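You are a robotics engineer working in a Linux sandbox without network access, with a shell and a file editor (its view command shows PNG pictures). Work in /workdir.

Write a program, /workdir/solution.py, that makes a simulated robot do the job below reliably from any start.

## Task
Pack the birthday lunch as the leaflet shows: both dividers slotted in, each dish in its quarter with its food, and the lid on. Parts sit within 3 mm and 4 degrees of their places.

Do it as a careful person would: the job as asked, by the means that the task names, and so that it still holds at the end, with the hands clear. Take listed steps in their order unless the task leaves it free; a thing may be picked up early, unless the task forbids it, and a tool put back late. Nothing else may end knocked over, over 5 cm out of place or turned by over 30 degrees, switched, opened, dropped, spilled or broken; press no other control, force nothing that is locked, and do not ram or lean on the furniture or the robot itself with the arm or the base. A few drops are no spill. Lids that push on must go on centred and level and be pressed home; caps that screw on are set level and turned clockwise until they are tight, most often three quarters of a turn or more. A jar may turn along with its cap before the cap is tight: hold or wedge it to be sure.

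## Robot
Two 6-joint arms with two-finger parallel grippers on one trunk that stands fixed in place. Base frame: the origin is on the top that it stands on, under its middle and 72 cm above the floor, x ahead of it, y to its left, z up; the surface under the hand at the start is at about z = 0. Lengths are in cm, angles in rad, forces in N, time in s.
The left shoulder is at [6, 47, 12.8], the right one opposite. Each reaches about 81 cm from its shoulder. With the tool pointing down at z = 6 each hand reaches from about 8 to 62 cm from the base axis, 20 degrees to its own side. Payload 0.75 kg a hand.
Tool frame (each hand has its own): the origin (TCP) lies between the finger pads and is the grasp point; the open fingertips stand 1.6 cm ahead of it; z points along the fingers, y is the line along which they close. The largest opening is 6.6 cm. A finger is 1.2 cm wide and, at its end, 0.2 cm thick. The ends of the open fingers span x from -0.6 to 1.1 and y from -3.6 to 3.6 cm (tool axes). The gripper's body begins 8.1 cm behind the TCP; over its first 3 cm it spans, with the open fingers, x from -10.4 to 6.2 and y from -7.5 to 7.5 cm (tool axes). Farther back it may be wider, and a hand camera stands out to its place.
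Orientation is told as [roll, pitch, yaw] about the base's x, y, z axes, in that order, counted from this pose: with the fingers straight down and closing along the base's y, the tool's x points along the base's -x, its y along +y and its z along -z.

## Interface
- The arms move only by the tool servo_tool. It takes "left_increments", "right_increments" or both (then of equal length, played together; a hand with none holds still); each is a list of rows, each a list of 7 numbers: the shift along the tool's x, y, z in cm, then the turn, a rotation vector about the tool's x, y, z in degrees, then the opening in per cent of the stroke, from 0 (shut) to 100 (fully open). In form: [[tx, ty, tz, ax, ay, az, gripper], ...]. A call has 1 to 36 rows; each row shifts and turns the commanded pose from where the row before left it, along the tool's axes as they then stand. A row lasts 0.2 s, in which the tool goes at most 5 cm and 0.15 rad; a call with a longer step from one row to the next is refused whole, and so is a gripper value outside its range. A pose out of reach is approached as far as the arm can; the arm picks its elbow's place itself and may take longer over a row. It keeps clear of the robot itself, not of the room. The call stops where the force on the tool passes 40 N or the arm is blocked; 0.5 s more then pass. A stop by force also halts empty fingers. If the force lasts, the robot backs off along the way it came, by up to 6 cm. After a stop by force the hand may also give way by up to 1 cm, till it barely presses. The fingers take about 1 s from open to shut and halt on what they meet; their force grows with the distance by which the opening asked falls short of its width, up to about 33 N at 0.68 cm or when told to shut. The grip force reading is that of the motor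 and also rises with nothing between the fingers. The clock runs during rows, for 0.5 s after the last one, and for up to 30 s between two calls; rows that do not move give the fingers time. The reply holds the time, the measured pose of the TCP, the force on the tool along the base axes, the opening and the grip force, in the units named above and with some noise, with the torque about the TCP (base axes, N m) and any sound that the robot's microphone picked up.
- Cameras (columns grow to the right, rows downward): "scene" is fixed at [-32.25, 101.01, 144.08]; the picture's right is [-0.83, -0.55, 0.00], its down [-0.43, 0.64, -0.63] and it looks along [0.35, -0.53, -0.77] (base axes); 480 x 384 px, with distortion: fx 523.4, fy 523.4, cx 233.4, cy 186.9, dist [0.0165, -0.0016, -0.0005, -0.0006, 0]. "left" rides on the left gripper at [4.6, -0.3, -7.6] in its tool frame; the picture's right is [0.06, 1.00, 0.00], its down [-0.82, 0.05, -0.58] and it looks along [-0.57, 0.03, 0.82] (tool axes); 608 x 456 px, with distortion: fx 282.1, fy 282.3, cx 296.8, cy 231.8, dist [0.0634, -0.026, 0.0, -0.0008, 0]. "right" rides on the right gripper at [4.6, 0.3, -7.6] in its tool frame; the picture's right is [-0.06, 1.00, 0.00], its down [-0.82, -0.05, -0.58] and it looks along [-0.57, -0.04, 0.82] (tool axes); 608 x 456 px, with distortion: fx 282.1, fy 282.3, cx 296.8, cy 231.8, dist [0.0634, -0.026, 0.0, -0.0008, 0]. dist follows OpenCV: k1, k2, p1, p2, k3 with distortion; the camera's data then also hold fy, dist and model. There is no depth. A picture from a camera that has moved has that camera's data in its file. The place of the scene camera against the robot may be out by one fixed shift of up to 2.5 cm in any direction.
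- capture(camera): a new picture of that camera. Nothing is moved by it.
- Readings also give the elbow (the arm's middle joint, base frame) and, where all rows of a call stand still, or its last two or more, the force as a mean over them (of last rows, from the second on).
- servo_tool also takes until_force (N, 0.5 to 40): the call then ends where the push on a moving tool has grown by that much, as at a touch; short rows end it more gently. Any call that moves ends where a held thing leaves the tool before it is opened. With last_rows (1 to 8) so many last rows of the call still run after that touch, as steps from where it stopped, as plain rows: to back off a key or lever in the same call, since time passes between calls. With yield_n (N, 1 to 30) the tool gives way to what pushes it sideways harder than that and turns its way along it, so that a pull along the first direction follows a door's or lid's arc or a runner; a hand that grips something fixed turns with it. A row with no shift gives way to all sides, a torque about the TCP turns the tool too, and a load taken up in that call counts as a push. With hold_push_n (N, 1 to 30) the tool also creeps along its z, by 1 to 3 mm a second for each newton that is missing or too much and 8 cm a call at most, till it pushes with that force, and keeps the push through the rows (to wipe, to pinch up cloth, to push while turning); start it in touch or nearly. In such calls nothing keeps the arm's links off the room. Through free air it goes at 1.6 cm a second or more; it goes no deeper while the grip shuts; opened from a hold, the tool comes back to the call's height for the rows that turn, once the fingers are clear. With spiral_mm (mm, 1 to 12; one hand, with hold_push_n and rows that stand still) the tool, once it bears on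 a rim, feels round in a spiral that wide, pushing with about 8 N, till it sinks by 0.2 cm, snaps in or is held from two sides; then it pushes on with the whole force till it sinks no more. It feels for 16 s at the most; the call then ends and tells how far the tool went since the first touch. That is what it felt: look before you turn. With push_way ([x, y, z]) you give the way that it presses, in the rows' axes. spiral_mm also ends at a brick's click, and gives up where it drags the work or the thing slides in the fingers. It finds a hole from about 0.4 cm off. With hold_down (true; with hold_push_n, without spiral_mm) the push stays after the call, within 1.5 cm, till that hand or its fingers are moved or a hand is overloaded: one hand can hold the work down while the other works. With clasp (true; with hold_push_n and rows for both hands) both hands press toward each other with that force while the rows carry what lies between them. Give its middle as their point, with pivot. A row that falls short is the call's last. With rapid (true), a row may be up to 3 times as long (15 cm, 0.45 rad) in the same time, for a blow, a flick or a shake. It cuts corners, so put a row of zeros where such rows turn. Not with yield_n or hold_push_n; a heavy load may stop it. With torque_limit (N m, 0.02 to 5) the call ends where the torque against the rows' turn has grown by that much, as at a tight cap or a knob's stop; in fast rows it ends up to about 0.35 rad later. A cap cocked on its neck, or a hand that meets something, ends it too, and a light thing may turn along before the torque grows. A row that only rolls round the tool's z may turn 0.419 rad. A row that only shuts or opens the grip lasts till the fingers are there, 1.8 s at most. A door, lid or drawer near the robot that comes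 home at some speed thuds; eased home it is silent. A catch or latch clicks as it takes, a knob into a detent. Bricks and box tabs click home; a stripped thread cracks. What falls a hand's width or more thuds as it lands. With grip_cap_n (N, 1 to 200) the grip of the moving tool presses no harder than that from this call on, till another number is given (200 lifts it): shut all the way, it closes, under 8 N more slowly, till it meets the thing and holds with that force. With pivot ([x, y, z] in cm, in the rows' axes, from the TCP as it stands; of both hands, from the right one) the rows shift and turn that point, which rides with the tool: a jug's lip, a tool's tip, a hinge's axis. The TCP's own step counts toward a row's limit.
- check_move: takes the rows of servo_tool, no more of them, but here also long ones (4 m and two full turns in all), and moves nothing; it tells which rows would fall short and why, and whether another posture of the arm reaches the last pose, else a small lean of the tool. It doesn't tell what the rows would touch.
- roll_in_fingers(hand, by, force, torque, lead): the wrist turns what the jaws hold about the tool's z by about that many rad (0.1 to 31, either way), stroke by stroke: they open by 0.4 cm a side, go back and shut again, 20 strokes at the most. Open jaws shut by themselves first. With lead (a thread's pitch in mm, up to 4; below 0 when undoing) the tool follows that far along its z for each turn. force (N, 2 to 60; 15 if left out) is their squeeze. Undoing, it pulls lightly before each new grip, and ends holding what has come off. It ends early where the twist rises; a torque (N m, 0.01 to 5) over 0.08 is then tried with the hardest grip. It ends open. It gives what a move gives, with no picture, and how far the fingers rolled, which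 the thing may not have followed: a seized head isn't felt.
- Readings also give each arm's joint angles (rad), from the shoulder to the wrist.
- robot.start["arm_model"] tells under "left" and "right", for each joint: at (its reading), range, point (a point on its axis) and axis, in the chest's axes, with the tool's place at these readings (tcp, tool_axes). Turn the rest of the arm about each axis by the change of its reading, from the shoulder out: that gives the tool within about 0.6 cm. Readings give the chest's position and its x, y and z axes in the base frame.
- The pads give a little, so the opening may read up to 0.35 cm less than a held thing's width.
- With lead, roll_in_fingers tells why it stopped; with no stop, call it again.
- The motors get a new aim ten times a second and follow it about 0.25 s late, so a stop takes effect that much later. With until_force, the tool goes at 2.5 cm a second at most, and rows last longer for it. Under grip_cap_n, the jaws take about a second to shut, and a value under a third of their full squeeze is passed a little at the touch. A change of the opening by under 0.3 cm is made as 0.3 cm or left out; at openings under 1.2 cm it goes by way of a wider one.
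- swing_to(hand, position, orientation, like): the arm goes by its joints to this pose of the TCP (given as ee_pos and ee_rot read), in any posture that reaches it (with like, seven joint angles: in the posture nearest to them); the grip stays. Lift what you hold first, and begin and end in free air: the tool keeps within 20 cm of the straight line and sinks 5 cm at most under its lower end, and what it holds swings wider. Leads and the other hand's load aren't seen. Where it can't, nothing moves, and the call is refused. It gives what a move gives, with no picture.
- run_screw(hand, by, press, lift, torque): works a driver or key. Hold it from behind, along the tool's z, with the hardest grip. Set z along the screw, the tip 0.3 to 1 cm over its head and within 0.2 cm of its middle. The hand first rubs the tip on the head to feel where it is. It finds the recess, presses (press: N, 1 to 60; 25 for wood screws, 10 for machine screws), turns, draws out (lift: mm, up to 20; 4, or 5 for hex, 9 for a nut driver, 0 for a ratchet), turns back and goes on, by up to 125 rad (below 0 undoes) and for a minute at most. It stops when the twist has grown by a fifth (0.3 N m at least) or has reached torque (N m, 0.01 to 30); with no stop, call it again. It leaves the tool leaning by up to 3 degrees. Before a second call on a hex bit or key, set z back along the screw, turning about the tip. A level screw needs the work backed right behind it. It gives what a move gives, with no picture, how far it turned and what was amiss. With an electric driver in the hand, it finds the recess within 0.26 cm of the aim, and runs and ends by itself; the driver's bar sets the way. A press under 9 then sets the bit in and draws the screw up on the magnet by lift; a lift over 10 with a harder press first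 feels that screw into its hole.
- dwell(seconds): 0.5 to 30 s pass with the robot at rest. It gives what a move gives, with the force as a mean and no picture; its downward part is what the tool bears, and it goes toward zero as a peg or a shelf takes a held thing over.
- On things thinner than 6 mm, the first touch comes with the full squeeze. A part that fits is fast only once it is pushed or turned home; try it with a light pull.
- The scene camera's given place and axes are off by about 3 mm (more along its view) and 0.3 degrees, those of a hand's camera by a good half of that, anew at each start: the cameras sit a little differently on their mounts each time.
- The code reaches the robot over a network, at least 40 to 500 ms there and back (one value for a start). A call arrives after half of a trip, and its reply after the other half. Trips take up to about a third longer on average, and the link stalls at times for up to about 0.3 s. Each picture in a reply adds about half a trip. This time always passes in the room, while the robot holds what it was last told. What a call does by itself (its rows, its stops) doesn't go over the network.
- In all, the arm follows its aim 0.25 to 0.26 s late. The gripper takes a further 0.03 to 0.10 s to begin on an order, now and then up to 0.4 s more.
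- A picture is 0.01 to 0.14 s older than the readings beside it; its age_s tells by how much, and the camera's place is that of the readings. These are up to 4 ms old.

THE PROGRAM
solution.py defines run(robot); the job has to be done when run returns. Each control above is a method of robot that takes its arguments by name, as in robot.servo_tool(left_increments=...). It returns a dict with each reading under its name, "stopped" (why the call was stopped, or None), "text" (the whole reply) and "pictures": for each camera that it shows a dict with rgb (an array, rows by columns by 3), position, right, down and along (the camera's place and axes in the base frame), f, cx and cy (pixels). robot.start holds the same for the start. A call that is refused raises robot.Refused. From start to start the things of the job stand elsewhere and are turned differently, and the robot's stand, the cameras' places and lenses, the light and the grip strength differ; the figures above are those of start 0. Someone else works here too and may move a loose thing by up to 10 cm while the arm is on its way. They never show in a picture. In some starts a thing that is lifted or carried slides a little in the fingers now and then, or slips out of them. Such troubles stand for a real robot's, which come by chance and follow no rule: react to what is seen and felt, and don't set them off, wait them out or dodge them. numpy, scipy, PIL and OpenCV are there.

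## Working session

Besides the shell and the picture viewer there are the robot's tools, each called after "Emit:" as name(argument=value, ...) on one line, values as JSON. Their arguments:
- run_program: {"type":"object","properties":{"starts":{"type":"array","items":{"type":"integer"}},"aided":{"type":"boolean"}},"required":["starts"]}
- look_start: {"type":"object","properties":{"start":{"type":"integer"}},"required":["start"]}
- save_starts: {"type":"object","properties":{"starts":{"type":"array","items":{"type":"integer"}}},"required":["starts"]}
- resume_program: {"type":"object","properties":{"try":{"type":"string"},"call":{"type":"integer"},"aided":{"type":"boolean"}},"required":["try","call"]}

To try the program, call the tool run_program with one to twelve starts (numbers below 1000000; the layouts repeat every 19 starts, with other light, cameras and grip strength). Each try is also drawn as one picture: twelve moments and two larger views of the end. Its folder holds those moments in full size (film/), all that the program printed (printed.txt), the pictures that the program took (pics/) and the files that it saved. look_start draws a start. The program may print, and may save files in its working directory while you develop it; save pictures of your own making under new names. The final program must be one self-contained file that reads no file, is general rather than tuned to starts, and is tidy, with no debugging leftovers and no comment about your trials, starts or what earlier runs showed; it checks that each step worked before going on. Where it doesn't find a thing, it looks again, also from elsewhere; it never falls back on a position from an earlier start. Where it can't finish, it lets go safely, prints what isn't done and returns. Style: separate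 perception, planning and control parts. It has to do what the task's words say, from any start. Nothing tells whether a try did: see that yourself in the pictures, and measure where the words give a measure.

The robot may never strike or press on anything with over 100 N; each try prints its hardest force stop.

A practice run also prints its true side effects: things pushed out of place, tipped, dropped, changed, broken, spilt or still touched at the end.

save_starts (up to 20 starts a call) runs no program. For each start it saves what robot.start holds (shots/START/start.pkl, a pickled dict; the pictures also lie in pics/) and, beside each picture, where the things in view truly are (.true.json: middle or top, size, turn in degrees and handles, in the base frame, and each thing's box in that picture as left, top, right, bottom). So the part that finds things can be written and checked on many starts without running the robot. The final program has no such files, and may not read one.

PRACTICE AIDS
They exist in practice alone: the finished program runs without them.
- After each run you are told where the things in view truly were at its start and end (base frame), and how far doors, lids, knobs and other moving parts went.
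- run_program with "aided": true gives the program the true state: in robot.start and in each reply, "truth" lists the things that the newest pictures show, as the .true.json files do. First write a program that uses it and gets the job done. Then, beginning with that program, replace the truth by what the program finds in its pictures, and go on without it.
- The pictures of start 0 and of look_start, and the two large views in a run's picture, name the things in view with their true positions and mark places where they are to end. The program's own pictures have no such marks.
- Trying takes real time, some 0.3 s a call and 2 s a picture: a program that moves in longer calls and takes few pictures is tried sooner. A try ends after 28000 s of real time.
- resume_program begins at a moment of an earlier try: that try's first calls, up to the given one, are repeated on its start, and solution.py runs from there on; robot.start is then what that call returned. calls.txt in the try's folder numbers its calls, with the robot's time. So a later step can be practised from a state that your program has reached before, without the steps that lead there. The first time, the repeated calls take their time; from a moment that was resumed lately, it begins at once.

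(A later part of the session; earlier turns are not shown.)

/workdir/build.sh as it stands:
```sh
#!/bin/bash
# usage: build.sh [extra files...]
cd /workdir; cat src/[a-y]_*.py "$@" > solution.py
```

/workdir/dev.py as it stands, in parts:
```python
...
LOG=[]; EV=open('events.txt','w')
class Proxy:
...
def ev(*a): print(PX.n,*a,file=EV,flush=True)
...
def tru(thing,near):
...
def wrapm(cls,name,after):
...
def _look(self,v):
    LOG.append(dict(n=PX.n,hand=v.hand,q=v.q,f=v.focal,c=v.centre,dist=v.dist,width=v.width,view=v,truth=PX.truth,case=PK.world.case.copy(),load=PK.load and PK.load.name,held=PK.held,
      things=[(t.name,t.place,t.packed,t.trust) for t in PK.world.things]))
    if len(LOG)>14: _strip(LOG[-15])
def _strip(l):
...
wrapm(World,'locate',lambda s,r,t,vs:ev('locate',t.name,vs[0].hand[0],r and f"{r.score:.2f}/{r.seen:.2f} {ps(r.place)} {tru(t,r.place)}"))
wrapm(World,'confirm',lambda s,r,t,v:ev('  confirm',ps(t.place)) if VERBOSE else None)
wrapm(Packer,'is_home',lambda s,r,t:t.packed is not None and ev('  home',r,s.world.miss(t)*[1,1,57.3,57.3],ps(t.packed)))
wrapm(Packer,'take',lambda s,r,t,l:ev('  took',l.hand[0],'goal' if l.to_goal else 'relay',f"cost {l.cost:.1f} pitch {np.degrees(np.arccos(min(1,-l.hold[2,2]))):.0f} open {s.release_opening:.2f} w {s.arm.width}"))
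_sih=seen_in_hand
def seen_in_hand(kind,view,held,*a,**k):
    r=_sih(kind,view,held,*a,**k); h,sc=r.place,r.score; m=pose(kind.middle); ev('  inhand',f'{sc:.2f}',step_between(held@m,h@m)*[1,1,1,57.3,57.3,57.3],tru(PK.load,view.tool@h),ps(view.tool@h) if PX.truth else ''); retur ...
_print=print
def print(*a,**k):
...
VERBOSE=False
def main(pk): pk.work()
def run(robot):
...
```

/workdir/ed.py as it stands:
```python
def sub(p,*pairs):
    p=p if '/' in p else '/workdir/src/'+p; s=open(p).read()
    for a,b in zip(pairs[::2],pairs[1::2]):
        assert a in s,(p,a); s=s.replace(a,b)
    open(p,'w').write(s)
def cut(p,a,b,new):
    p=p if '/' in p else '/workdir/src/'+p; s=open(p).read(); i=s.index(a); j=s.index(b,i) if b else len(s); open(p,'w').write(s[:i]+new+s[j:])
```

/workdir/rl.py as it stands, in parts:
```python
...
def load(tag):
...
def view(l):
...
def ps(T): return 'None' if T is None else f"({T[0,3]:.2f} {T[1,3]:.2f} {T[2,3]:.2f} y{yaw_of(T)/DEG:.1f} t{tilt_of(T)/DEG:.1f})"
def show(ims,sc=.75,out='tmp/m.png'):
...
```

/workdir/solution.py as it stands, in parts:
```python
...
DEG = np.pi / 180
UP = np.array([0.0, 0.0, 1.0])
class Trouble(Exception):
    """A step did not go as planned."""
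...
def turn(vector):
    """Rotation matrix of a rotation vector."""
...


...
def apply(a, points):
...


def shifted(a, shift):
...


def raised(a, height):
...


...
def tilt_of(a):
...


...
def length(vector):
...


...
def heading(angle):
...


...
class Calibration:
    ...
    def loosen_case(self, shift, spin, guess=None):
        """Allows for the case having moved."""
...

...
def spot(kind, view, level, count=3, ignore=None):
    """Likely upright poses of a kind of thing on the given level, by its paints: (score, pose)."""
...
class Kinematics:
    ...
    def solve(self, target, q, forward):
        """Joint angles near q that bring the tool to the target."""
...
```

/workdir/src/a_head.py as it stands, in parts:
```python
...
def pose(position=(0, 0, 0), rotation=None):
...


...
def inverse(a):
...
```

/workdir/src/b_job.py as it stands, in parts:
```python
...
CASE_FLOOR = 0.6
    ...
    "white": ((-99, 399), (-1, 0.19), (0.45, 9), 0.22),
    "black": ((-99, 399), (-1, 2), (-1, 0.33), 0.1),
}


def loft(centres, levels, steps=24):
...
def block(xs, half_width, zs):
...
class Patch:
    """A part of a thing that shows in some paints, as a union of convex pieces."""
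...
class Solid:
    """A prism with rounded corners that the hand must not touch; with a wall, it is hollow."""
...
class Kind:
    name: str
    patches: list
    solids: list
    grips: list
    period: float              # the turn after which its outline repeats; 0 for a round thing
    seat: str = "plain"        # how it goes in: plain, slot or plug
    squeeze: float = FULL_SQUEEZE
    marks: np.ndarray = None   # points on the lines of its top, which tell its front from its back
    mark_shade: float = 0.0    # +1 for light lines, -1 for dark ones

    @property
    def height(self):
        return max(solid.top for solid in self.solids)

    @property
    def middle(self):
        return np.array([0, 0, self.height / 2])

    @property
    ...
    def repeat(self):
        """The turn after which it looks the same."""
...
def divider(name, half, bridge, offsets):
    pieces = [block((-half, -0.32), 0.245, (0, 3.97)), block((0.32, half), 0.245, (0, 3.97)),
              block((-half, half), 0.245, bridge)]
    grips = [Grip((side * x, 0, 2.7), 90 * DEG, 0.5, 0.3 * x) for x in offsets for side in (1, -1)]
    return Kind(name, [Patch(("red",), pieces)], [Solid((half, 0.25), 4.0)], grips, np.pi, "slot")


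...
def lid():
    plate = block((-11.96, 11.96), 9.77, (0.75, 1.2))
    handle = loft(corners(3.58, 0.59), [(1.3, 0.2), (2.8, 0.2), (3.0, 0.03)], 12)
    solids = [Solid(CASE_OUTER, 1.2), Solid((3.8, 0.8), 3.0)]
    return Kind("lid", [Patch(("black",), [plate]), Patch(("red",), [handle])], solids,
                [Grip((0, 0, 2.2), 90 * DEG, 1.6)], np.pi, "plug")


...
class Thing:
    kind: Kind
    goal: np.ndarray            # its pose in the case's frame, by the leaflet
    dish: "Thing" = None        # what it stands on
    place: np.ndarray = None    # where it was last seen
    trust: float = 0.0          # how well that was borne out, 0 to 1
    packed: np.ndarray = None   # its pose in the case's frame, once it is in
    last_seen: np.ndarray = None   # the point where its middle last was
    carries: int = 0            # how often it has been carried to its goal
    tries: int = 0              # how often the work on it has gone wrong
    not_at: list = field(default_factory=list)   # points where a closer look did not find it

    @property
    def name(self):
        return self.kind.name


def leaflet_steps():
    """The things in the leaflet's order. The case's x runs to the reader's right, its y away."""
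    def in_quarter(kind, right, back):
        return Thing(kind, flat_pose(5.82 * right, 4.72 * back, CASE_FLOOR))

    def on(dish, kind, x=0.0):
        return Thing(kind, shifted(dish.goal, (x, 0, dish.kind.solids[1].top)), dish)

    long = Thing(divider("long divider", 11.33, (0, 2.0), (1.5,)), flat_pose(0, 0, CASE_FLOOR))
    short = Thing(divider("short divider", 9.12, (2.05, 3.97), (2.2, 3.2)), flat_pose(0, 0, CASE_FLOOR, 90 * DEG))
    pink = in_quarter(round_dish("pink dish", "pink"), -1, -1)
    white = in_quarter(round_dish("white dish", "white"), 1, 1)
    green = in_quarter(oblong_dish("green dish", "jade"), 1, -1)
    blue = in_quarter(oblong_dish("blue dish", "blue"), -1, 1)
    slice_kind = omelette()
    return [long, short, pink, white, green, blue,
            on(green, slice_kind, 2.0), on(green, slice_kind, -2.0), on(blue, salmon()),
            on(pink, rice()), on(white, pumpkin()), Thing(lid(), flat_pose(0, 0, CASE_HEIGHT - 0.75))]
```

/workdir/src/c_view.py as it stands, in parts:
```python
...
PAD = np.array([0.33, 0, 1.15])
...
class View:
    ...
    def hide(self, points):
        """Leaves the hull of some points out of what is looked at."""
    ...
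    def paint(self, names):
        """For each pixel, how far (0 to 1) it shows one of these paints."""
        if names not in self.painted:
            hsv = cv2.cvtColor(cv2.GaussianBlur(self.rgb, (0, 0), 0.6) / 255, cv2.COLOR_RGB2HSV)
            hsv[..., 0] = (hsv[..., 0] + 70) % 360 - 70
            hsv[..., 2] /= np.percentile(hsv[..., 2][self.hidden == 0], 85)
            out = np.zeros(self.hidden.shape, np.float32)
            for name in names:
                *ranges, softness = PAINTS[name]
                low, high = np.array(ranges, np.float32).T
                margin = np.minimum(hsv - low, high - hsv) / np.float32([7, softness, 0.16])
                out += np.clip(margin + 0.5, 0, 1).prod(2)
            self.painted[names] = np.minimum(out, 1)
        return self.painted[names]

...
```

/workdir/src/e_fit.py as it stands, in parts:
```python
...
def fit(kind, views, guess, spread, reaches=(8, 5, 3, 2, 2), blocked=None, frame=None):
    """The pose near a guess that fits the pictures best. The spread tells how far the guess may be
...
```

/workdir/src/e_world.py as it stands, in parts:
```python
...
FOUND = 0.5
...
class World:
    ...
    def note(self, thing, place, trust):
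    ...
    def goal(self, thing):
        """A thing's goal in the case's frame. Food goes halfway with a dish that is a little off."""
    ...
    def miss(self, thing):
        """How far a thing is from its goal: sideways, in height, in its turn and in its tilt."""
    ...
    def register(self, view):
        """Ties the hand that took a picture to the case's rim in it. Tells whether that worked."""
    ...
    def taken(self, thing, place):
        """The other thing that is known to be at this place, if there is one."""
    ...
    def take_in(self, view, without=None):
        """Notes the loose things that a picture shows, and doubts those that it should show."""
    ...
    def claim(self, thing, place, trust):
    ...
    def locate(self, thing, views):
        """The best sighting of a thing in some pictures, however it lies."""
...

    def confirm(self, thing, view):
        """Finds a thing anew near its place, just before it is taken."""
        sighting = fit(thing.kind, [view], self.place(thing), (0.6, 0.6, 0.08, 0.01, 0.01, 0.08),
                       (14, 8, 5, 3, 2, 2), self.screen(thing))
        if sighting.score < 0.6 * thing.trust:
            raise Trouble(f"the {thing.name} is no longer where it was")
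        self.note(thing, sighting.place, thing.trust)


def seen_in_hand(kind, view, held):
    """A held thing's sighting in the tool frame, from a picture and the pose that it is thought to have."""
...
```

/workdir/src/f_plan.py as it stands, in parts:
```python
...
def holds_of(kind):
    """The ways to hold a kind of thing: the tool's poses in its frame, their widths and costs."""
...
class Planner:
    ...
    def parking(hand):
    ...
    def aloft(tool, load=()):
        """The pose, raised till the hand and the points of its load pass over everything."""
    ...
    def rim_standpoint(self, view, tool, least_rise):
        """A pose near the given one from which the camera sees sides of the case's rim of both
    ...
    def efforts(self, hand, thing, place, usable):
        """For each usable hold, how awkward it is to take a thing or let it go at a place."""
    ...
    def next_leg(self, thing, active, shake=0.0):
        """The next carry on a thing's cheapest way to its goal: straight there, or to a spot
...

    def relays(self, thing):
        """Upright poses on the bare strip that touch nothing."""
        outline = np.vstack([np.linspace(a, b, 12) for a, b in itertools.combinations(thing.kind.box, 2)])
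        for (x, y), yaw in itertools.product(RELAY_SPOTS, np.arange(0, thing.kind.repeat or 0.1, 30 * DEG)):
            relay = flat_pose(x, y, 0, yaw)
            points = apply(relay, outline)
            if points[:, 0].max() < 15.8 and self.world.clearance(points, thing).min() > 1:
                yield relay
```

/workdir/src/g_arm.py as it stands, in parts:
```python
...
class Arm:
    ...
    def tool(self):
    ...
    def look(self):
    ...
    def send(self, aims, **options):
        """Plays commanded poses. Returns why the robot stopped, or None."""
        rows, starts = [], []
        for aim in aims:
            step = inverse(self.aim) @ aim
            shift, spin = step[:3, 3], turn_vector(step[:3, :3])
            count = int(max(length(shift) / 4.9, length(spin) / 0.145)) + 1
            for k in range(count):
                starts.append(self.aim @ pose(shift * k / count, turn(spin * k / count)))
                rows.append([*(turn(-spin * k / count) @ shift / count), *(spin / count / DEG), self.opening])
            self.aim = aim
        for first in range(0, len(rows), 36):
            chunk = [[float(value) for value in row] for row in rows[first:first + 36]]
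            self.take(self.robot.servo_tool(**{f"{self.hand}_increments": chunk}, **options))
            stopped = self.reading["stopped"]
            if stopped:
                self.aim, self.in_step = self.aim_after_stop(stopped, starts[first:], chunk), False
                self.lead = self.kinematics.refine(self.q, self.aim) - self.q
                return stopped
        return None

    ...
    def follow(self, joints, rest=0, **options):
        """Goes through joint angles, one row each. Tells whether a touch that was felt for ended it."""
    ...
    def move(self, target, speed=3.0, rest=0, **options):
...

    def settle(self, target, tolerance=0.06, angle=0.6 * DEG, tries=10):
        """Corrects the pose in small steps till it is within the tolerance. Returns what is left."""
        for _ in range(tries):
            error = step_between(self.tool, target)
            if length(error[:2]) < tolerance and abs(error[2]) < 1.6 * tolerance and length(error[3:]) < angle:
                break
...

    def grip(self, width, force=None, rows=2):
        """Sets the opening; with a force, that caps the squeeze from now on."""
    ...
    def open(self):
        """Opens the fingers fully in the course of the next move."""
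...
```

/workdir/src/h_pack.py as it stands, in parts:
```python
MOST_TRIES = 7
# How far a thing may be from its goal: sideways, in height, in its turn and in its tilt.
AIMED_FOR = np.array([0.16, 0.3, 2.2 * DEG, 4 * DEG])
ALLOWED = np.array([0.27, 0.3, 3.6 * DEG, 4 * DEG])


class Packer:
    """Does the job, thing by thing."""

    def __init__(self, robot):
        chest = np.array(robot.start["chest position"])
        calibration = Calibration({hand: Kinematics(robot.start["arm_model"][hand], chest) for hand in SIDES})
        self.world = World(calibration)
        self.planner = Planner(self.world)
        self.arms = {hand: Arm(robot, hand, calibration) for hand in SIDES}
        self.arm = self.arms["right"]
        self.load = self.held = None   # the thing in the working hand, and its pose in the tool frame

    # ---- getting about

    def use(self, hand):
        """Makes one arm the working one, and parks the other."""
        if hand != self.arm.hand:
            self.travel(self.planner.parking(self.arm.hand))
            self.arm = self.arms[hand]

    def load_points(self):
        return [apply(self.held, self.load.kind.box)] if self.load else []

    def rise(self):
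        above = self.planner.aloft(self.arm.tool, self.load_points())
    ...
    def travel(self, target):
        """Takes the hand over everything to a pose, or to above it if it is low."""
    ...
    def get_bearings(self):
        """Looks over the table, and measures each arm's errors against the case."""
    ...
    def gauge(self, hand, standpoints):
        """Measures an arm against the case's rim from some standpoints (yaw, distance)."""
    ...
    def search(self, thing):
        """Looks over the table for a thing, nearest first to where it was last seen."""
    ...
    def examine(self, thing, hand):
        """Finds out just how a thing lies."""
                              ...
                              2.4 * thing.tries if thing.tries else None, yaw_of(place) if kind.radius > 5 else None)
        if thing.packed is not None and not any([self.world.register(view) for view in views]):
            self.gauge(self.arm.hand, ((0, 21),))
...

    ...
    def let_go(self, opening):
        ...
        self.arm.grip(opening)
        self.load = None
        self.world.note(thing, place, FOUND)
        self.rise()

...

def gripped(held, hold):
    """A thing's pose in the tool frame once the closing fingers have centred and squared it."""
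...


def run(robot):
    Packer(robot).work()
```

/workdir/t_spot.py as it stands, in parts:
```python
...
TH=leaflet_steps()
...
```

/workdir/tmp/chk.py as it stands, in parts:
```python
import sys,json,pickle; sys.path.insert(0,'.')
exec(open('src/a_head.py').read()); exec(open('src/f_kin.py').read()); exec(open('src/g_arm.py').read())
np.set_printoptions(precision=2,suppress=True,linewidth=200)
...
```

View /workdir/tmp/m.png

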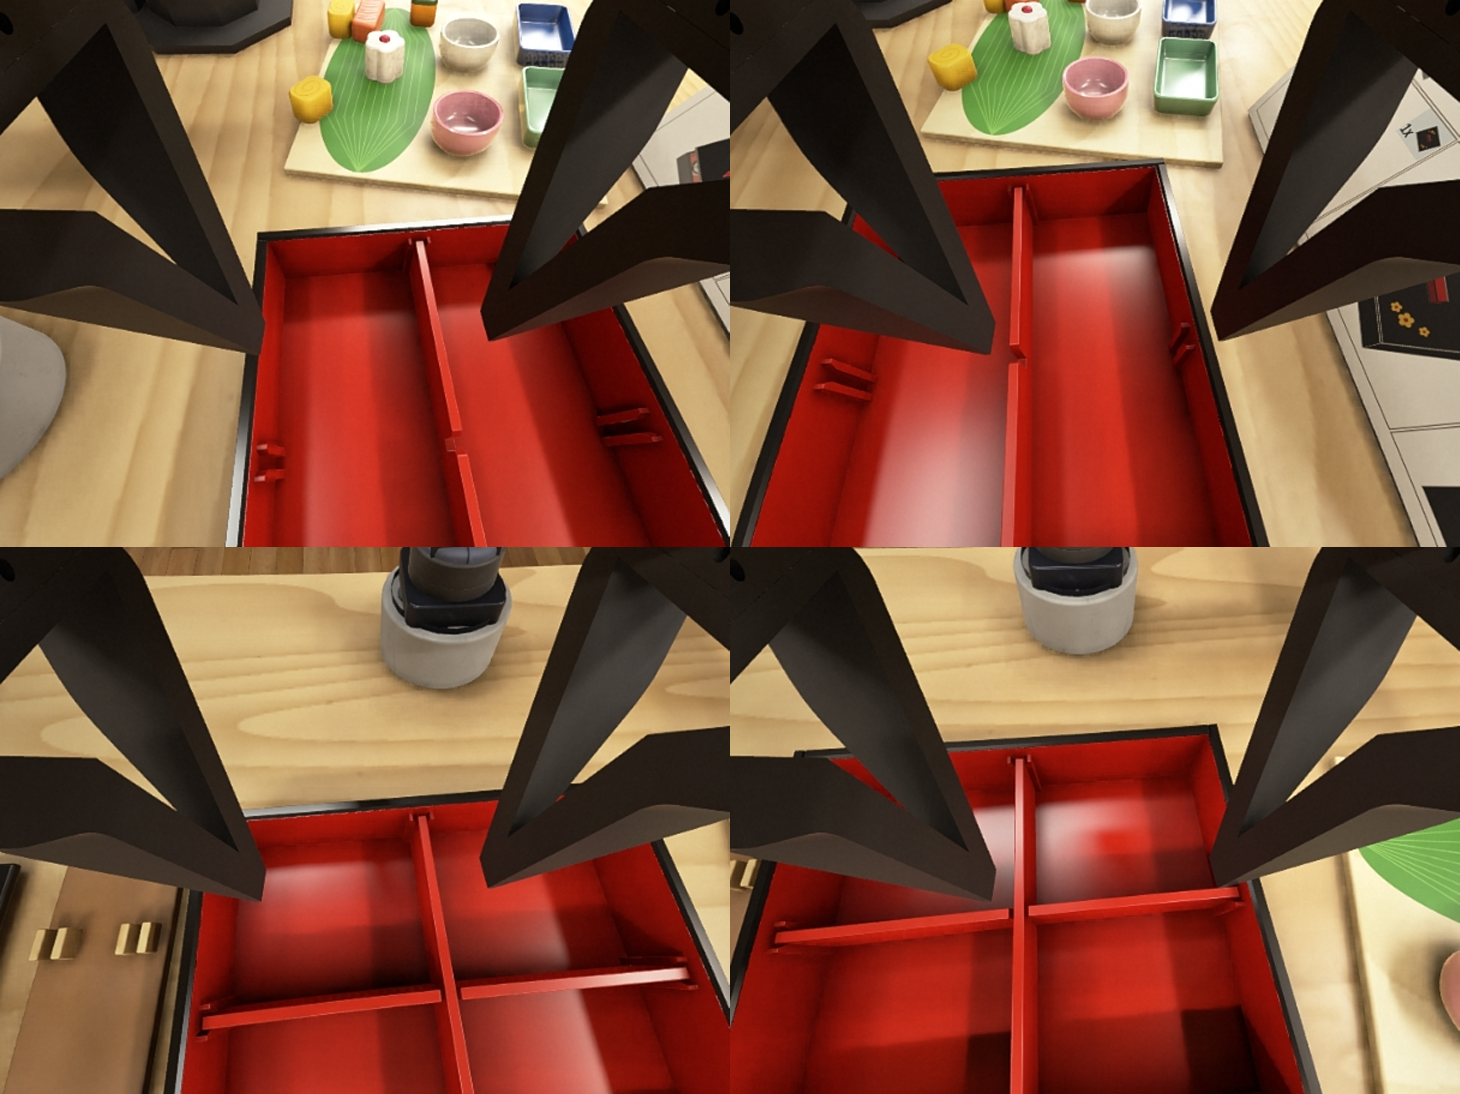

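```bash
cd /workdir && cat crops.py && cat > tmp/e.py <<'EOF'
from ed import *
sub('c_view.py','''        if names not in self.painted:
            hsv =''','''        if names == ("lit",):
            shade = cv2.GaussianBlur(np.log(self.rgb[..., :2] + 12).sum(2), (0, 0), 0.7)
            standing_out = shade - cv2.morphologyEx(shade, cv2.MORPH_OPEN, np.ones((15, 15)))
            return np.clip(standing_out / 0.25, 0, 1)
        if names not in self.painted:
            hsv =''')
sub('b_job.py','''    return Kind(name, [Patch(("red",), pieces)], [Solid((half, 0.25), 4.0)], grips, np.pi, "slot")''',
'''    top = Patch(("lit",), [block((side * 0.32, side * half), 0.235, (4.0,)) for side in (1, -1)])
    kind = Kind(name, [Patch(("red",), pieces)], [Solid((half, 0.25), 4.0)], grips, np.pi, "slot")
    return replace(kind, in_case=replace(kind, patches=[top]))''',
'''    mark_shade: float = 0.0    # +1 for light lines, -1 for dark ones
''','''    mark_shade: float = 0.0    # +1 for light lines, -1 for dark ones
    in_case: "Kind" = None     # how it looks in the case, if it has the case's colour
''',
'plate = block((-11.96, 11.96), 9.77, (0.75, 1.2))','plate = block((-11.96, 11.96), 9.77, (0.62, 1.2))',
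'CASE_HEIGHT - 0.75','CASE_HEIGHT - 0.6')
EOF
PYTHONPATH=. python tmp/e.py && ./build.sh && cat > tmp/t.py <<'EOF'
from rl import *
L=load('012_start19')
for ns,ks in (((73,75),(0,1)),((110,112),(0,1)),((144,146),(0,1)),((20,22),(0,1)),((468,470),(0,1))):
    vs=[view(L[n]) for n in ns]; C=L[ns[1]]['case']
    for k in ks:
        t=TH[k]
        for dy,dz in ((0,0),(.9,0),(0,2)):
            s=fit(t.kind.in_case,vs,C@t.goal@pose((0,dy,dz)),(.5,.5,.5,.03,.03,.03),(8,5,3,2,2))
            print(ns,t.name,dy,dz,f'{s.score:.2f} {s.seen:.2f}',ps(inverse(C@t.goal)@s.place))
show([np.repeat(255*view(L[n]).paint(("lit",))[...,None],3,2) for n in (73,75,110,112)],1.)
EOF
PYTHONPATH=. python tmp/t.py
```

```text
import sys,pickle
for f in 'a_head b_job c_view d_calib e_fit e_world f_kin f_plan'.split(): exec(open(f'/workdir/src/{f}.py').read())
np.set_printoptions(precision=2,suppress=True,linewidth=200)
def mkview(l): return View(dict(rgb=l['rgb'],f=l['f'][0],fy=l['f'][1],cx=l['c'][0],cy=l['c'][1],dist=l['dist']),l.get('hand'),l.get('q'),l['tool'],l['mount'],l['width'])
def tpose(t): return flat_pose(t['centre'][0],t['centre'][1],t['foot_top_z'][0],t['yaw']*DEG)
def crop(v,p,r=3.0,size=300,img=None):
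    c=v.project(np.array(p,float)); R=r*282/length(v.eye-p)*1.05; s=size/2/R
    M=np.array([[-s,0,size/2+s*c[0]],[0,-s,size/2+s*c[1]]])
    return cv2.warpAffine((v.rgb if img is None else img).astype(np.uint8),M,(size,size),flags=cv2.INTER_CUBIC),M
def sheet(ims,out,cols):
    h=max(i.shape[0] for i in ims); w=max(i.shape[1] for i in ims)
    W=np.zeros((h*((len(ims)+cols-1)//cols),w*min(cols,len(ims)),3),np.uint8)
    for i,im in enumerate(ims): W[(i//cols)*h:(i//cols)*h+im.shape[0],(i%cols)*w:(i%cols)*w+im.shape[1]]=im
    cv2.imwrite(out,W[...,::-1])
if __name__=='__main__':
    tr,L=pickle.load(open(sys.argv[1],'rb')); ims=[]
    for i in eval(sys.argv[2]):
        l=L[i]; t=tr[l['tag']]; im,_=crop(mkview(l),t['centre'],max(t['size'])*.72); cv2.putText(im,str(i),(3,14),0,.5,(255,255,0)); ims.append(im)
    sheet(ims,'tmp/m.png',5)Traceback (most recent call last):
  File "/workdir/tmp/t.py", line 1, in <module>
    from rl import *
  File "/workdir/rl.py", line 1, in <module>
    from t_spot import *
  File "/workdir/t_spot.py", line 1, in <module>
    from crops import *
  File "/workdir/crops.py", line 2, in <module>
    for f in 'a_head b_job c_view d_calib e_fit e_world f_kin f_plan'.split(): exec(open(f'/workdir/src/{f}.py').read())
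                                                                               ~~~~^^^^^^^^^^^^^^^^^^^^^^^^^^^^^^^^^^^^^
  File "<string>", line 11, in <module>
ModuleNotFoundError: No module named 'cv2'
```

View /workdir/tmp/m.png

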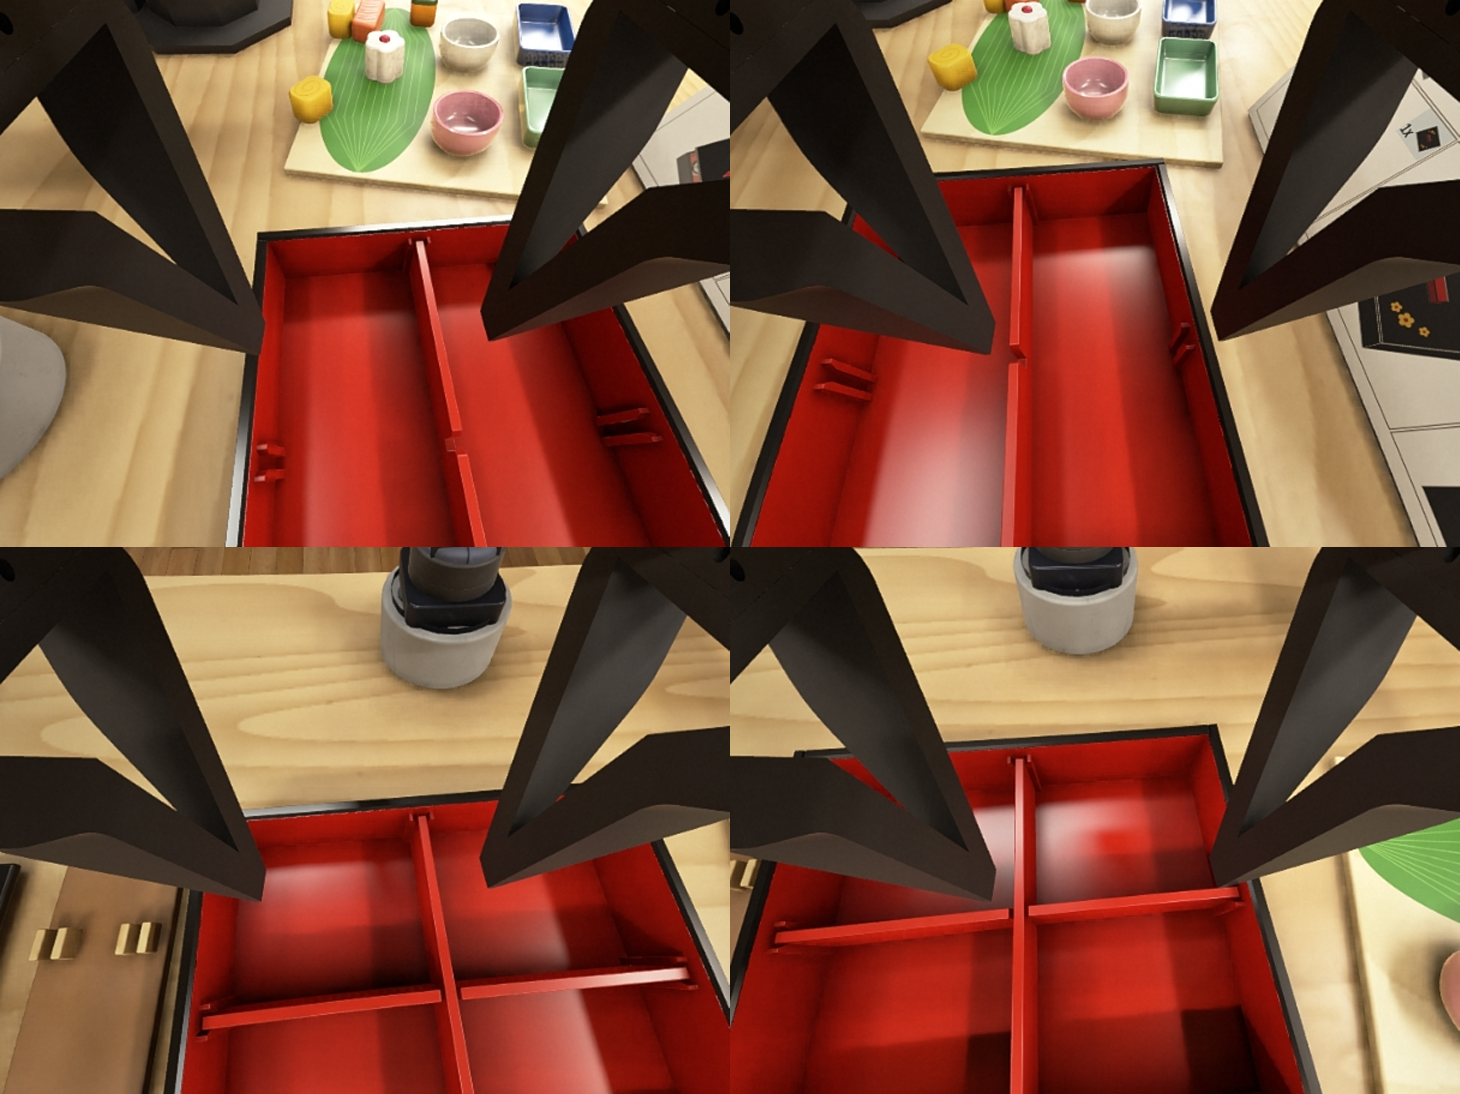

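```bash
cd /workdir && echo $PYTHONPATH; cat > py <<'EOF'
#!/bin/bash
cd /workdir; PYTHONPATH=/workdir:$PYTHONPATH exec python "$@"
EOF
chmod +x py; ./py tmp/t.py
```

```text
(73, 75) long divider 0 0 0.78 0.74 (0.11 0.00 0.22 y0.1 t0.2)
(73, 75) long divider 0.9 0 0.20 0.77 (-0.57 0.50 0.25 y0.0 t0.4)
(73, 75) long divider 0 2 0.69 0.77 (-0.56 0.00 0.23 y0.1 t0.2)
(73, 75) short divider 0 0 0.14 0.93 (-0.47 0.21 -0.40 y-0.1 t0.5)
(73, 75) short divider 0.9 0 0.12 0.91 (0.41 0.46 -0.15 y1.5 t0.7)
(73, 75) short divider 0 2 0.17 0.90 (-0.05 0.15 1.08 y-0.1 t0.8)
(110, 112) long divider 0 0 0.76 0.99 (0.13 0.06 0.16 y0.1 t0.2)
(110, 112) long divider 0.9 0 0.12 1.00 (-0.03 0.58 0.23 y0.1 t0.6)
(110, 112) long divider 0 2 0.74 0.99 (0.13 0.06 0.17 y0.1 t0.2)
(110, 112) short divider 0 0 0.70 0.78 (0.22 0.05 0.13 y-0.0 t0.2)
(110, 112) short divider 0.9 0 0.13 0.82 (-0.54 0.63 -0.27 y-0.0 t0.4)
(110, 112) short divider 0 2 0.67 0.81 (-0.40 0.05 0.15 y0.0 t0.2)
(144, 146) long divider 0 0 0.72 0.41 (0.17 0.17 0.14 y-0.2 t2.2)
(144, 146) long divider 0.9 0 0.14 0.42 (-0.27 0.87 0.27 y0.8 t0.4)
(144, 146) long divider 0 2 0.22 0.38 (0.00 0.25 2.11 y0.6 t0.3)
(144, 146) short divider 0 0 0.79 0.66 (0.20 -0.07 0.22 y-0.1 t2.0)
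(144, 146) short divider 0.9 0 0.26 0.68 (-0.34 0.94 -0.32 y0.4 t0.6)
(144, 146) short divider 0 2 0.21 0.57 (0.12 -0.20 1.88 y0.3 t1.3)
(20, 22) long divider 0 0 0.09 0.91 (-0.79 0.00 -0.10 y-2.5 t0.5)
(20, 22) long divider 0.9 0 0.07 0.81 (-0.63 0.47 0.13 y0.2 t0.2)
(20, 22) long divider 0 2 0.09 0.89 (0.15 -0.05 2.22 y-2.5 t0.7)
(20, 22) short divider 0 0 0.09 0.87 (0.00 -0.18 1.09 y-1.8 t0.5)
(20, 22) short divider 0.9 0 0.07 0.89 (0.50 0.40 0.11 y0.7 t0.3)
(20, 22) short divider 0 2 0.09 0.87 (-0.02 0.05 1.13 y-0.2 t0.3)
(468, 470) long divider 0 0 0.80 0.55 (0.13 -0.12 0.23 y-0.0 t1.9)
(468, 470) long divider 0.9 0 0.16 0.56 (-0.08 0.66 -0.46 y-0.0 t0.9)
(468, 470) long divider 0 2 0.29 0.49 (0.07 -0.44 1.37 y-0.3 t0.1)
(468, 470) short divider 0 0 0.73 0.58 (0.23 0.11 0.30 y-0.0 t1.3)
(468, 470) short divider 0.9 0 0.26 0.57 (0.22 0.84 -0.08 y0.9 t0.6)
(468, 470) short divider 0 2 0.41 0.54 (0.16 -0.08 1.62 y-0.2 t2.8)
```

View /workdir/tmp/m.png

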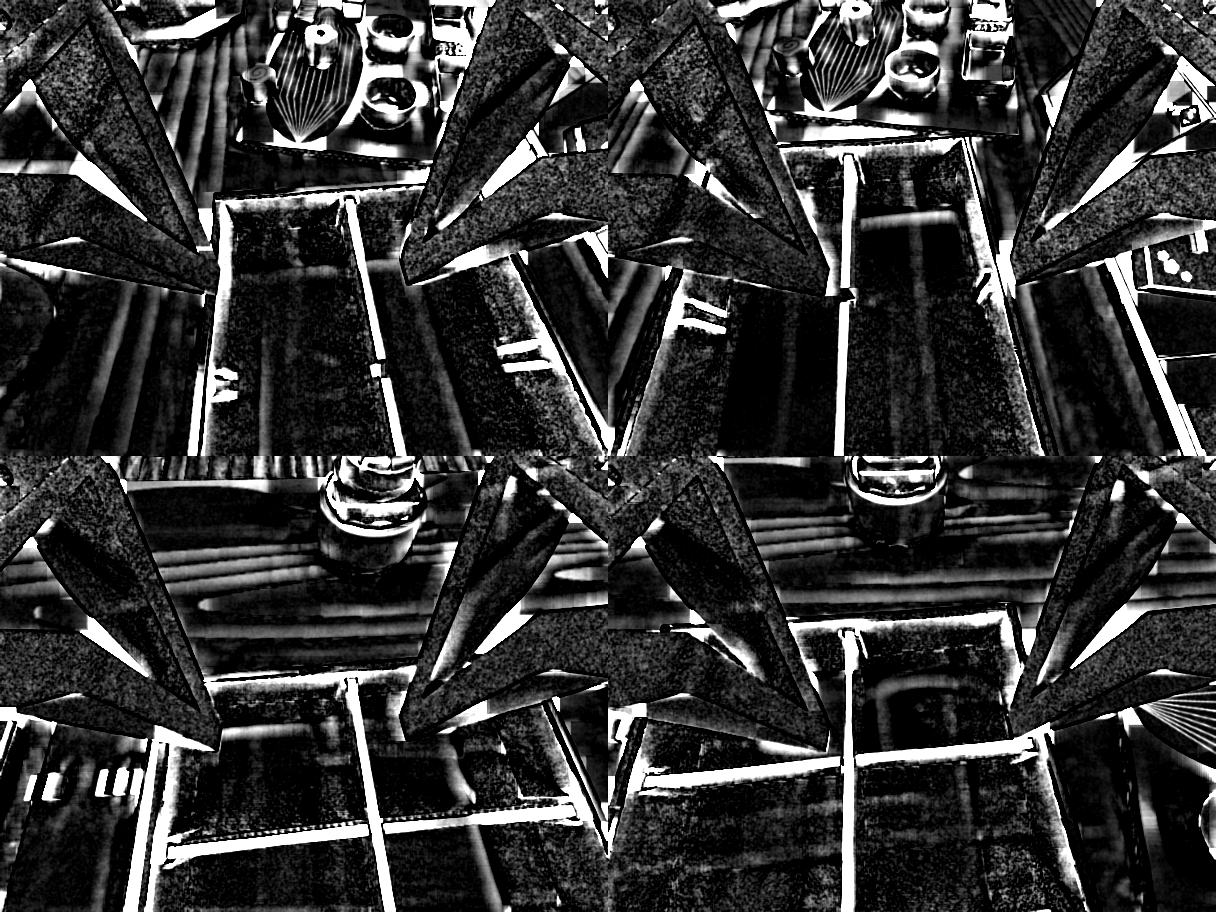

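```bash
cd /workdir && cat > tmp/e.py <<'EOF'
from ed import *
# ---- perception
sub('c_view.py','''        if names == ("lit",):
            shade = cv2.GaussianBlur(np.log(self.rgb[..., :2] + 12).sum(2), (0, 0), 0.7)
            standing_out = shade - cv2.morphologyEx(shade, cv2.MORPH_OPEN, np.ones((15, 15)))
            return np.clip(standing_out / 0.25, 0, 1)
        if names not in self.painted:
''','''        if names == LIT and names not in self.painted:
            shade = cv2.GaussianBlur(np.log(self.rgb[..., :2] + 12).sum(2), (0, 0), 0.7)
            self.painted[LIT] = np.clip(4 * cv2.morphologyEx(shade, cv2.MORPH_TOPHAT, np.ones((15, 15))), 0, 1)
        if names not in self.painted:
''')
sub('b_job.py','Patch(("lit",), ','Patch(LIT, ','''0.33), 0.1),
}
''','''0.33), 0.1),
}
LIT = ("lit",)   # of any colour, but a narrow band that is lighter than what lies beside it
''')
sub('e_world.py','''    def confirm(self, thing, view):
        """Finds a thing anew near its place, just before it is taken."""
        sighting = fit(thing.kind, [view],''','''    def locate_seated(self, thing, views):
        """The sighting of a divider that stands in the case or of the lid that lies on it."""
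        place = self.place(thing)
        spread = (0.02, 0.8, 0.8, 0.003, 0.06, 0.06) if thing.kind.seat == "slot" else (1, 1, 0.8, 0.06, 0.06, 0.06)
        best = max((fit(self.looks(thing), views, place @ pose((0, aside, 0)), spread, (9, 6, 4, 3, 2, 2), frame=place)
                    for aside in (0, 0.9, -0.9)), key=lambda sighting: sighting.score)
        return best if best.score > FOUND - 0.1 else None

    @staticmethod
    def looks(thing):
        return thing.kind.in_case if thing.kind.in_case and thing.packed is not None else thing.kind

    def confirm(self, thing, view):
        """Finds a thing anew near its place, just before it is taken."""
        sighting = fit(self.looks(thing), [view],''')
# ---- planning
sub('f_plan.py','''    def relays(self, thing):''','''    def refuge(self, thing, leg, origin):
        """A leg that ends a carry early: on the bare strip, or where it began."""
        holds = holds_of(thing.kind)[0]
        same = np.abs(holds - leg.hold).max((1, 2)) < 1e-6
        spots = [(relay, 1) for relay in self.relays(thing)]
        spots.append((origin, 50 if thing.kind.seat == "slot" or tilt_of(origin) > 10 * DEG else 0))
        end, _ = min(spots, key=lambda spot: self.efforts(leg.hand, thing, spot[0], same).min() + spot[1])
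        return replace(leg, end=end, to_goal=False)

    def relays(self, thing):''')
# ---- arm
sub('g_arm.py','''            self.take(self.robot.servo_tool(**{f"{self.hand}_increments": chunk}, **options))
''','''            try:
                self.take(self.robot.servo_tool(**{f"{self.hand}_increments": chunk}, **options))
            except self.robot.Refused as refusal:
                self.aim = starts[first]
                raise Trouble(f"a move was refused: {refusal}") from refusal
''')
cut('h_pack.py','MOST_TRIES','class Packer','''MOST_TRIES = 7
# How far a thing may be from its goal (sideways, in height, in its turn and in its tilt), by the
# way in which it goes in. A divider's slots and the case's rim do not let a thing down that is off.
ALLOWED = {"plain": np.array([0.27, 0.3, 3.6 * DEG, 4 * DEG]),
           "slot": np.array([0.45, 0.4, 2 * DEG, 4 * DEG]),
           "plug": np.array([1.2, 0.35, 4 * DEG, 0.95 * DEG])}
AIMED_FOR = {**ALLOWED, "plain": np.array([0.16, 0.3, 2.2 * DEG, 4 * DEG])}


@dataclass
class Load:
    """What the working hand holds."""
    thing: Thing
    leg: Leg
    origin: np.ndarray   # where it was taken from
    held: np.ndarray     # its pose in the tool frame
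    width: float         # the opening at which the fingers met it

    @property
    def points(self):
        return apply(self.held, self.thing.kind.box)

    @property
    def resting(self):
        """Its pose in the tool frame once it stands on something and no longer droops."""
        closing = self.held[:3, :3] @ self.leg.hold[:3, 1]
        return pose(PAD, turn((-np.arctan2(closing[2], closing[1]), 0, 0))) @ pose(-PAD) @ self.held


''')
sub('h_pack.py','''        self.load = self.held = None   # the thing in the working hand, and its pose in the tool frame
''','''        self.load = None
''','return [apply(self.held, self.load.kind.box)] if self.load else []','return [self.load.points] if self.load else []')
cut('h_pack.py','        if thing.packed is not None and not any(','def gripped','''        seated = thing.packed is not None and kind.seat != "plain"
        rim_in_sight = thing.packed is not None and kind.seat != "plug"
        if rim_in_sight and not any([self.world.register(view) for view in views]):
            self.gauge(self.arm.hand, ((0, 21),))
            raise Trouble("the case's rim did not show")
        sighting = seated and self.world.locate_seated(thing, views) or self.world.locate(thing, views)
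        if sighting is None:
            thing.not_at += [middle] * (thing.tries > 1)
            self.world.note(thing, None, 0.0)
            raise Trouble(f"the {thing.name} is not where it was seen")
        self.world.claim(thing, sighting.place, sighting.score)
        self.world.take_in(views[0], thing)
        if length(apply(sighting.place, kind.middle) - middle) > 3:
            raise Trouble(f"the {thing.name} lies elsewhere than it was seen")

    def look_at_load(self):
        """Measures how the load sits in the hand. Returns the picture, with the load left out."""
        view = self.arm.look()
        sighting = seen_in_hand(self.load.thing.kind, view, self.load.held)
        if sighting.score > 0.3:
            self.load.held = sighting.place
        view.hide(apply(view.tool, self.load.points))
        return view

    # ---- taking and letting go

    def take(self, thing, leg):
        arm, opening = self.arm, self.planner.opening(thing, self.world.place(thing), leg)
        self.travel(self.world.place(thing) @ leg.hold)
        view = arm.look()
        if thing.packed is not None and thing.kind.seat != "plug":
            self.world.register(view)
        self.world.confirm(thing, view)
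        place = self.world.place(thing)
        target = place @ leg.hold
        arm.grip(opening)
        above = raised(target, max(apply(place, thing.kind.box)[:, 2].max() + 1.0 - apply(target, PAD)[2], 0))
        self.travel(target)
        arm.move(above, 2.0)
        arm.settle(above, 0.08, 0.8 * DEG)
        arm.move(target, 0.6)
        arm.settle(target, 0.08, 0.8 * DEG, 3)
        arm.grip(0, thing.kind.squeeze)
        if abs(arm.width - leg.width + 0.1) > min(0.45, 0.25 + 0.1 * leg.width) or arm.width < 0.4 * leg.width:
            trouble = Trouble(f"the fingers closed on {arm.width} cm instead of the {thing.name}")
            arm.grip(opening)
            raise trouble
        self.load = Load(thing, leg, place, gripped(inverse(arm.tool) @ place, leg.hold), arm.width)
        self.world.note(thing, None, 0.0)
        self.rise()

    def let_go(self):
        thing, leg, place = self.load.thing, self.load.leg, self.arm.tool @ self.load.resting
        self.arm.grip(self.planner.opening(thing, place, replace(leg, hold=inverse(self.load.resting))))
        self.load = None
        self.world.note(thing, place, FOUND)
        self.rise()

    # ---- putting down

    def tool_for(self, place):
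        return place @ inverse(self.load.resting)

    def bring(self, place, speed=1.0, **options):
        """Moves the load in a straight line to a pose."""
        return self.arm.move(self.tool_for(place), speed, **options)

    def steady(self, place, tolerance=0.05, angle=0.5 * DEG, tries=8):
        return self.arm.settle(self.tool_for(place), tolerance, angle, tries)

    def press_home(self, place, speed):
        """Lowers the load to a pose till it bears on something, and checks that it got there."""
        self.bring(raised(place, -0.45), speed, until_force=12)
        if (self.arm.tool @ self.load.resting)[2, 3] > place[2, 3] + 0.45:
            raise Trouble(f"the {self.load.thing.name} did not go all the way down")

    def deliver(self):
        """Takes the load to the end of its leg and lets it go."""
        leg, seat = self.load.leg, self.load.thing.kind.seat
        view = self.look_at_load()
        if not leg.to_goal:
            self.set_aside(leg.end)
        elif seat == "plug":
            self.plug_in(leg.end)
        else:
            self.sight_rim(view)
            self.travel(self.tool_for(self.world.case @ leg.end))
            self.slot_in(leg.end) if seat == "slot" else self.set_in(leg.end)
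        self.let_go()

    def sight_rim(self, view):
        """Measures the loaded hand against the case's rim, near the load's goal."""
        for rise in (0, 4, 8):
            over = self.planner.aloft(self.tool_for(self.world.case @ self.load.leg.end), self.load_points())
            self.travel(self.planner.rim_standpoint(view, over, rise))
            if self.world.register(self.look_at_load()):
                return
        self.case_in_doubt = True
        raise Trouble("the case's rim did not show")

    def set_aside(self, place):
        self.travel(self.tool_for(place))
        self.bring(raised(place, 1.0), 1.2)
        self.steady(raised(place, 1.0), 0.15)
        if self.load.thing.kind.seat == "slot":
            self.bring(raised(place, -0.3), 0.3, until_force=8)
        else:
            self.bring(raised(place, 0.05), 0.3)

    def set_in(self, goal):
        def over(height):
            return raised(self.world.case @ goal, height)

        self.arm.settle(self.planner.aloft(self.tool_for(over(0)), self.load_points()), 0.1, 1 * DEG, 3)
        self.bring(over(2.2), 1.5)
        self.world.register(self.look_at_load())
        self.bring(over(1.0), 1.2)
        self.steady(over(1.0))
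        self.bring(over(0.1), 0.3)

    def slot_in(self, goal):
        """Dips one end of a divider into the case, slides that to the wall, levels it and lowers it."""
        half, end = self.load.thing.kind.solids[0].half[0], np.sign(self.load.held[0, 0])
        corner = np.array([end * half, 0, 0])

        def dipped(rise, outward, height):
            tipped = pose(corner + (end * outward, 0, height - CASE_FLOOR), turn((0, end * rise / (2 * half), 0)))
            return self.world.case @ goal @ tipped @ pose(-corner)

        self.bring(dipped(1.4, -0.28, 6.0))
        self.steady(dipped(1.4, -0.28, 6.0))
        self.world.register(self.look_at_load())
        self.bring(dipped(1.4, -0.28, 4.9), 0.5)
        self.steady(dipped(1.4, -0.28, 4.9), 0.04, 0.3 * DEG)
        self.world.calibration.loosen_case(0.1, 0.01)
        for step in ((1.4, 0.08, 4.9), (0.7, 0.08, 4.9), (0, 0.08, 4.9), (0, 0, 4.6)):
            self.bring(dipped(*step), 0.2)
        self.press_home(self.world.case @ goal, 0.4)

    def plug_in(self, goal):
        """Lowers the lid in small circles, so that its skirt finds the case's mouth."""
        place = self.world.case @ goal
        self.travel(self.tool_for(place))
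        self.look_at_load()
        self.bring(raised(place, 1.2))
        self.steady(raised(place, 1.2), 0.1, 0.4 * DEG, 4)
        self.case_in_doubt = True
        self.arm.trace([self.tool_for(shifted(place, 0.3 * np.sin(np.pi * share) ** 0.5 * heading(6 * np.pi * share)
                                              + 0.8 * (1 - share) * UP)) for share in np.linspace(0, 1, 30)])
        self.press_home(place, 0.2)

    # ---- the job

    def is_home(self, thing, limits):
        return np.all(self.world.miss(thing) < limits[thing.kind.seat])

    def pack(self, thing, limits):
        """Works on a thing till it is seen to be at its goal. Tells whether it is."""
        while thing.tries + thing.carries // 3 < MOST_TRIES:
            try:
                self.recover()
                if thing.place is None:
                    self.search(thing)
                self.examine(thing, self.hand_for(thing))
                if self.is_home(thing, limits if thing.carries < 3 else ALLOWED):
                    return True
                self.carry(thing)
            except Trouble as trouble:
                print(f"{thing.name}: {trouble}")
                thing.tries += 1
        return False

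    def hand_for(self, thing):
        with suppress(Trouble):
            if thing.packed is None:
                return self.planner.next_leg(thing, self.arm.hand).hand
        return self.arm.hand

    def carry(self, thing):
        leg = self.planner.next_leg(thing, self.arm.hand, 0.7 * thing.tries)
        if leg.hand != self.arm.hand:
            self.examine(thing, leg.hand)
            leg = self.planner.next_leg(thing, self.arm.hand, 0.7 * thing.tries)
            self.use(leg.hand)
        if thing.kind.seat == "plug" and thing.packed is not None:
            leg = self.planner.refuge(thing, leg, thing.origin) if thing.carries % 2 == 0 else leg
        elif thing.kind.seat == "plug":
            thing.origin = thing.place
            self.gauge(leg.hand, ((-80, 21), (-100, 18)))
            self.use(leg.hand)
        self.take(thing, leg)
        thing.carries += leg.to_goal
        self.deliver()

    def recover(self):
        """Frees the hand after a trouble, and finds the case again if it may have moved."""
        if self.load:
            self.arm.grip(0)
            thing = self.load.thing
            if self.arm.width < max(self.load.width - 0.8, 0.4 * self.load.width):
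                thing.last_seen, self.load = apply(self.arm.tool, PAD) * (1, 1, 0) + UP, None
                print(f"The {thing.name} slipped out of the fingers.")
            else:
                self.load.leg = self.planner.refuge(thing, self.load.leg, self.load.origin)
                self.rise()
                self.deliver()
        self.rise()
        if self.case_in_doubt and self.world.things[-1].packed is None:
            self.gauge(self.arm.hand, ((0, 21),))
            self.case_in_doubt = False

    def work(self):
        """Packs the things in the leaflet's order, and looks them all over before the lid goes on."""
        *contents, cover = self.world.things
        self.get_bearings()
        for things, limits in ((contents, AIMED_FOR), (contents[2:], ALLOWED), ([cover], ALLOWED)):
            for thing in things:
                if not self.pack(thing, limits):
                    raise Trouble(f"the {thing.name} could not be put in its place")

    def finish(self):
        """Lets go of what is held, and takes the hand clear."""
        with suppress(Trouble):
            self.recover()
        with suppress(Trouble):
            if self.load:
                self.arm.move(raised(self.arm.tool, -self.arm.tool[2, 3]), 0.5, until_force=6)
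                self.let_go()
            self.travel(self.planner.parking(self.arm.hand))


''')
sub('h_pack.py','''        self.load = None

    # ---- getting''','''        self.load, self.case_in_doubt = None, False

    # ---- getting''','''    Packer(robot).work()''','''    packer = Packer(robot)
    try:
        packer.work()
        print("The lunch is packed.")
    except Trouble as trouble:
        left = [thing.name for thing in packer.world.things if not packer.is_home(thing, ALLOWED)]
        print(f"Stopped, since {trouble}. Not done: {', '.join(left)}.")
    finally:
        packer.finish()''')
sub('b_job.py','''    last_seen: np.ndarray''','''    origin: np.ndarray = None   # where it lay before it was brought to the case
    last_seen: np.ndarray''')
sub('g_arm.py','''    def settle(self, target''','''    def trace(self, targets):
        """Goes through some poses that lie close together."""
        joints = [self.q]
        for target in targets:
            joints.append(self.kinematics.solve(target, joints[-1], self.true_pose))
        self.follow(np.array(joints[1:]))

    def settle(self, target''')
# ---- dev
sub('/workdir/dev.py',"load=PK.load and PK.load.name,held=PK.held","load=PK.load and PK.load.thing.name,held=PK.load and PK.load.held",
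"lambda s,r,t:t.packed is not None and ev('  home'","lambda s,r,t,lim:t.packed is not None and ev('  home'",
"open {s.release_opening:.2f} ","","tru(PK.load,","tru(PK.load.thing,",
"wrapm(World,'confirm'","""wrapm(World,'locate_seated',lambda s,r,t,vs:ev('seated',t.name,vs[0].hand[0],r and f"{r.score:.2f}/{r.seen:.2f} {ps(r.place)} {tru(t,r.place)}"))
wrapm(Packer,'press_home',lambda s,r,p,v:ev('  pressed',ps(s.arm.tool@s.load.resting),s.arm.force,s.arm.reading['stopped']))
wrapm(World,'confirm'""")
cut('/workdir/dev.py','def main(pk)',None,'''def report():
    c=[t for t in ALL.values() if 'case' in t[0]['name']]
def main(pk):
    try: pk.work(); _print('packed')
    except Trouble as e: print('STOPPED',e)
    finally: pk.finish()
def run(robot):
    global PX,PK
    PX=Proxy(robot); PK=Packer(PX)
    try: main(PK)
    except Exception: _print(traceback.format_exc()[-900:]); ev(traceback.format_exc())
    finally:
        for l in LOG: _strip(l)
        pickle.dump(LOG,open('log.pkl','wb')); _print('calls',PX.n,'t',PX.t)
''')
cut('/workdir/dev.py','def report()','def main(pk)','')
EOF
./py tmp/e.py && ./build.sh dev.py && python -c "import solution" && rm -f events.txt; python -m pyflakes solution.py 2>&1 | head
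```

```text
python3.13: No module named pyflakes
```

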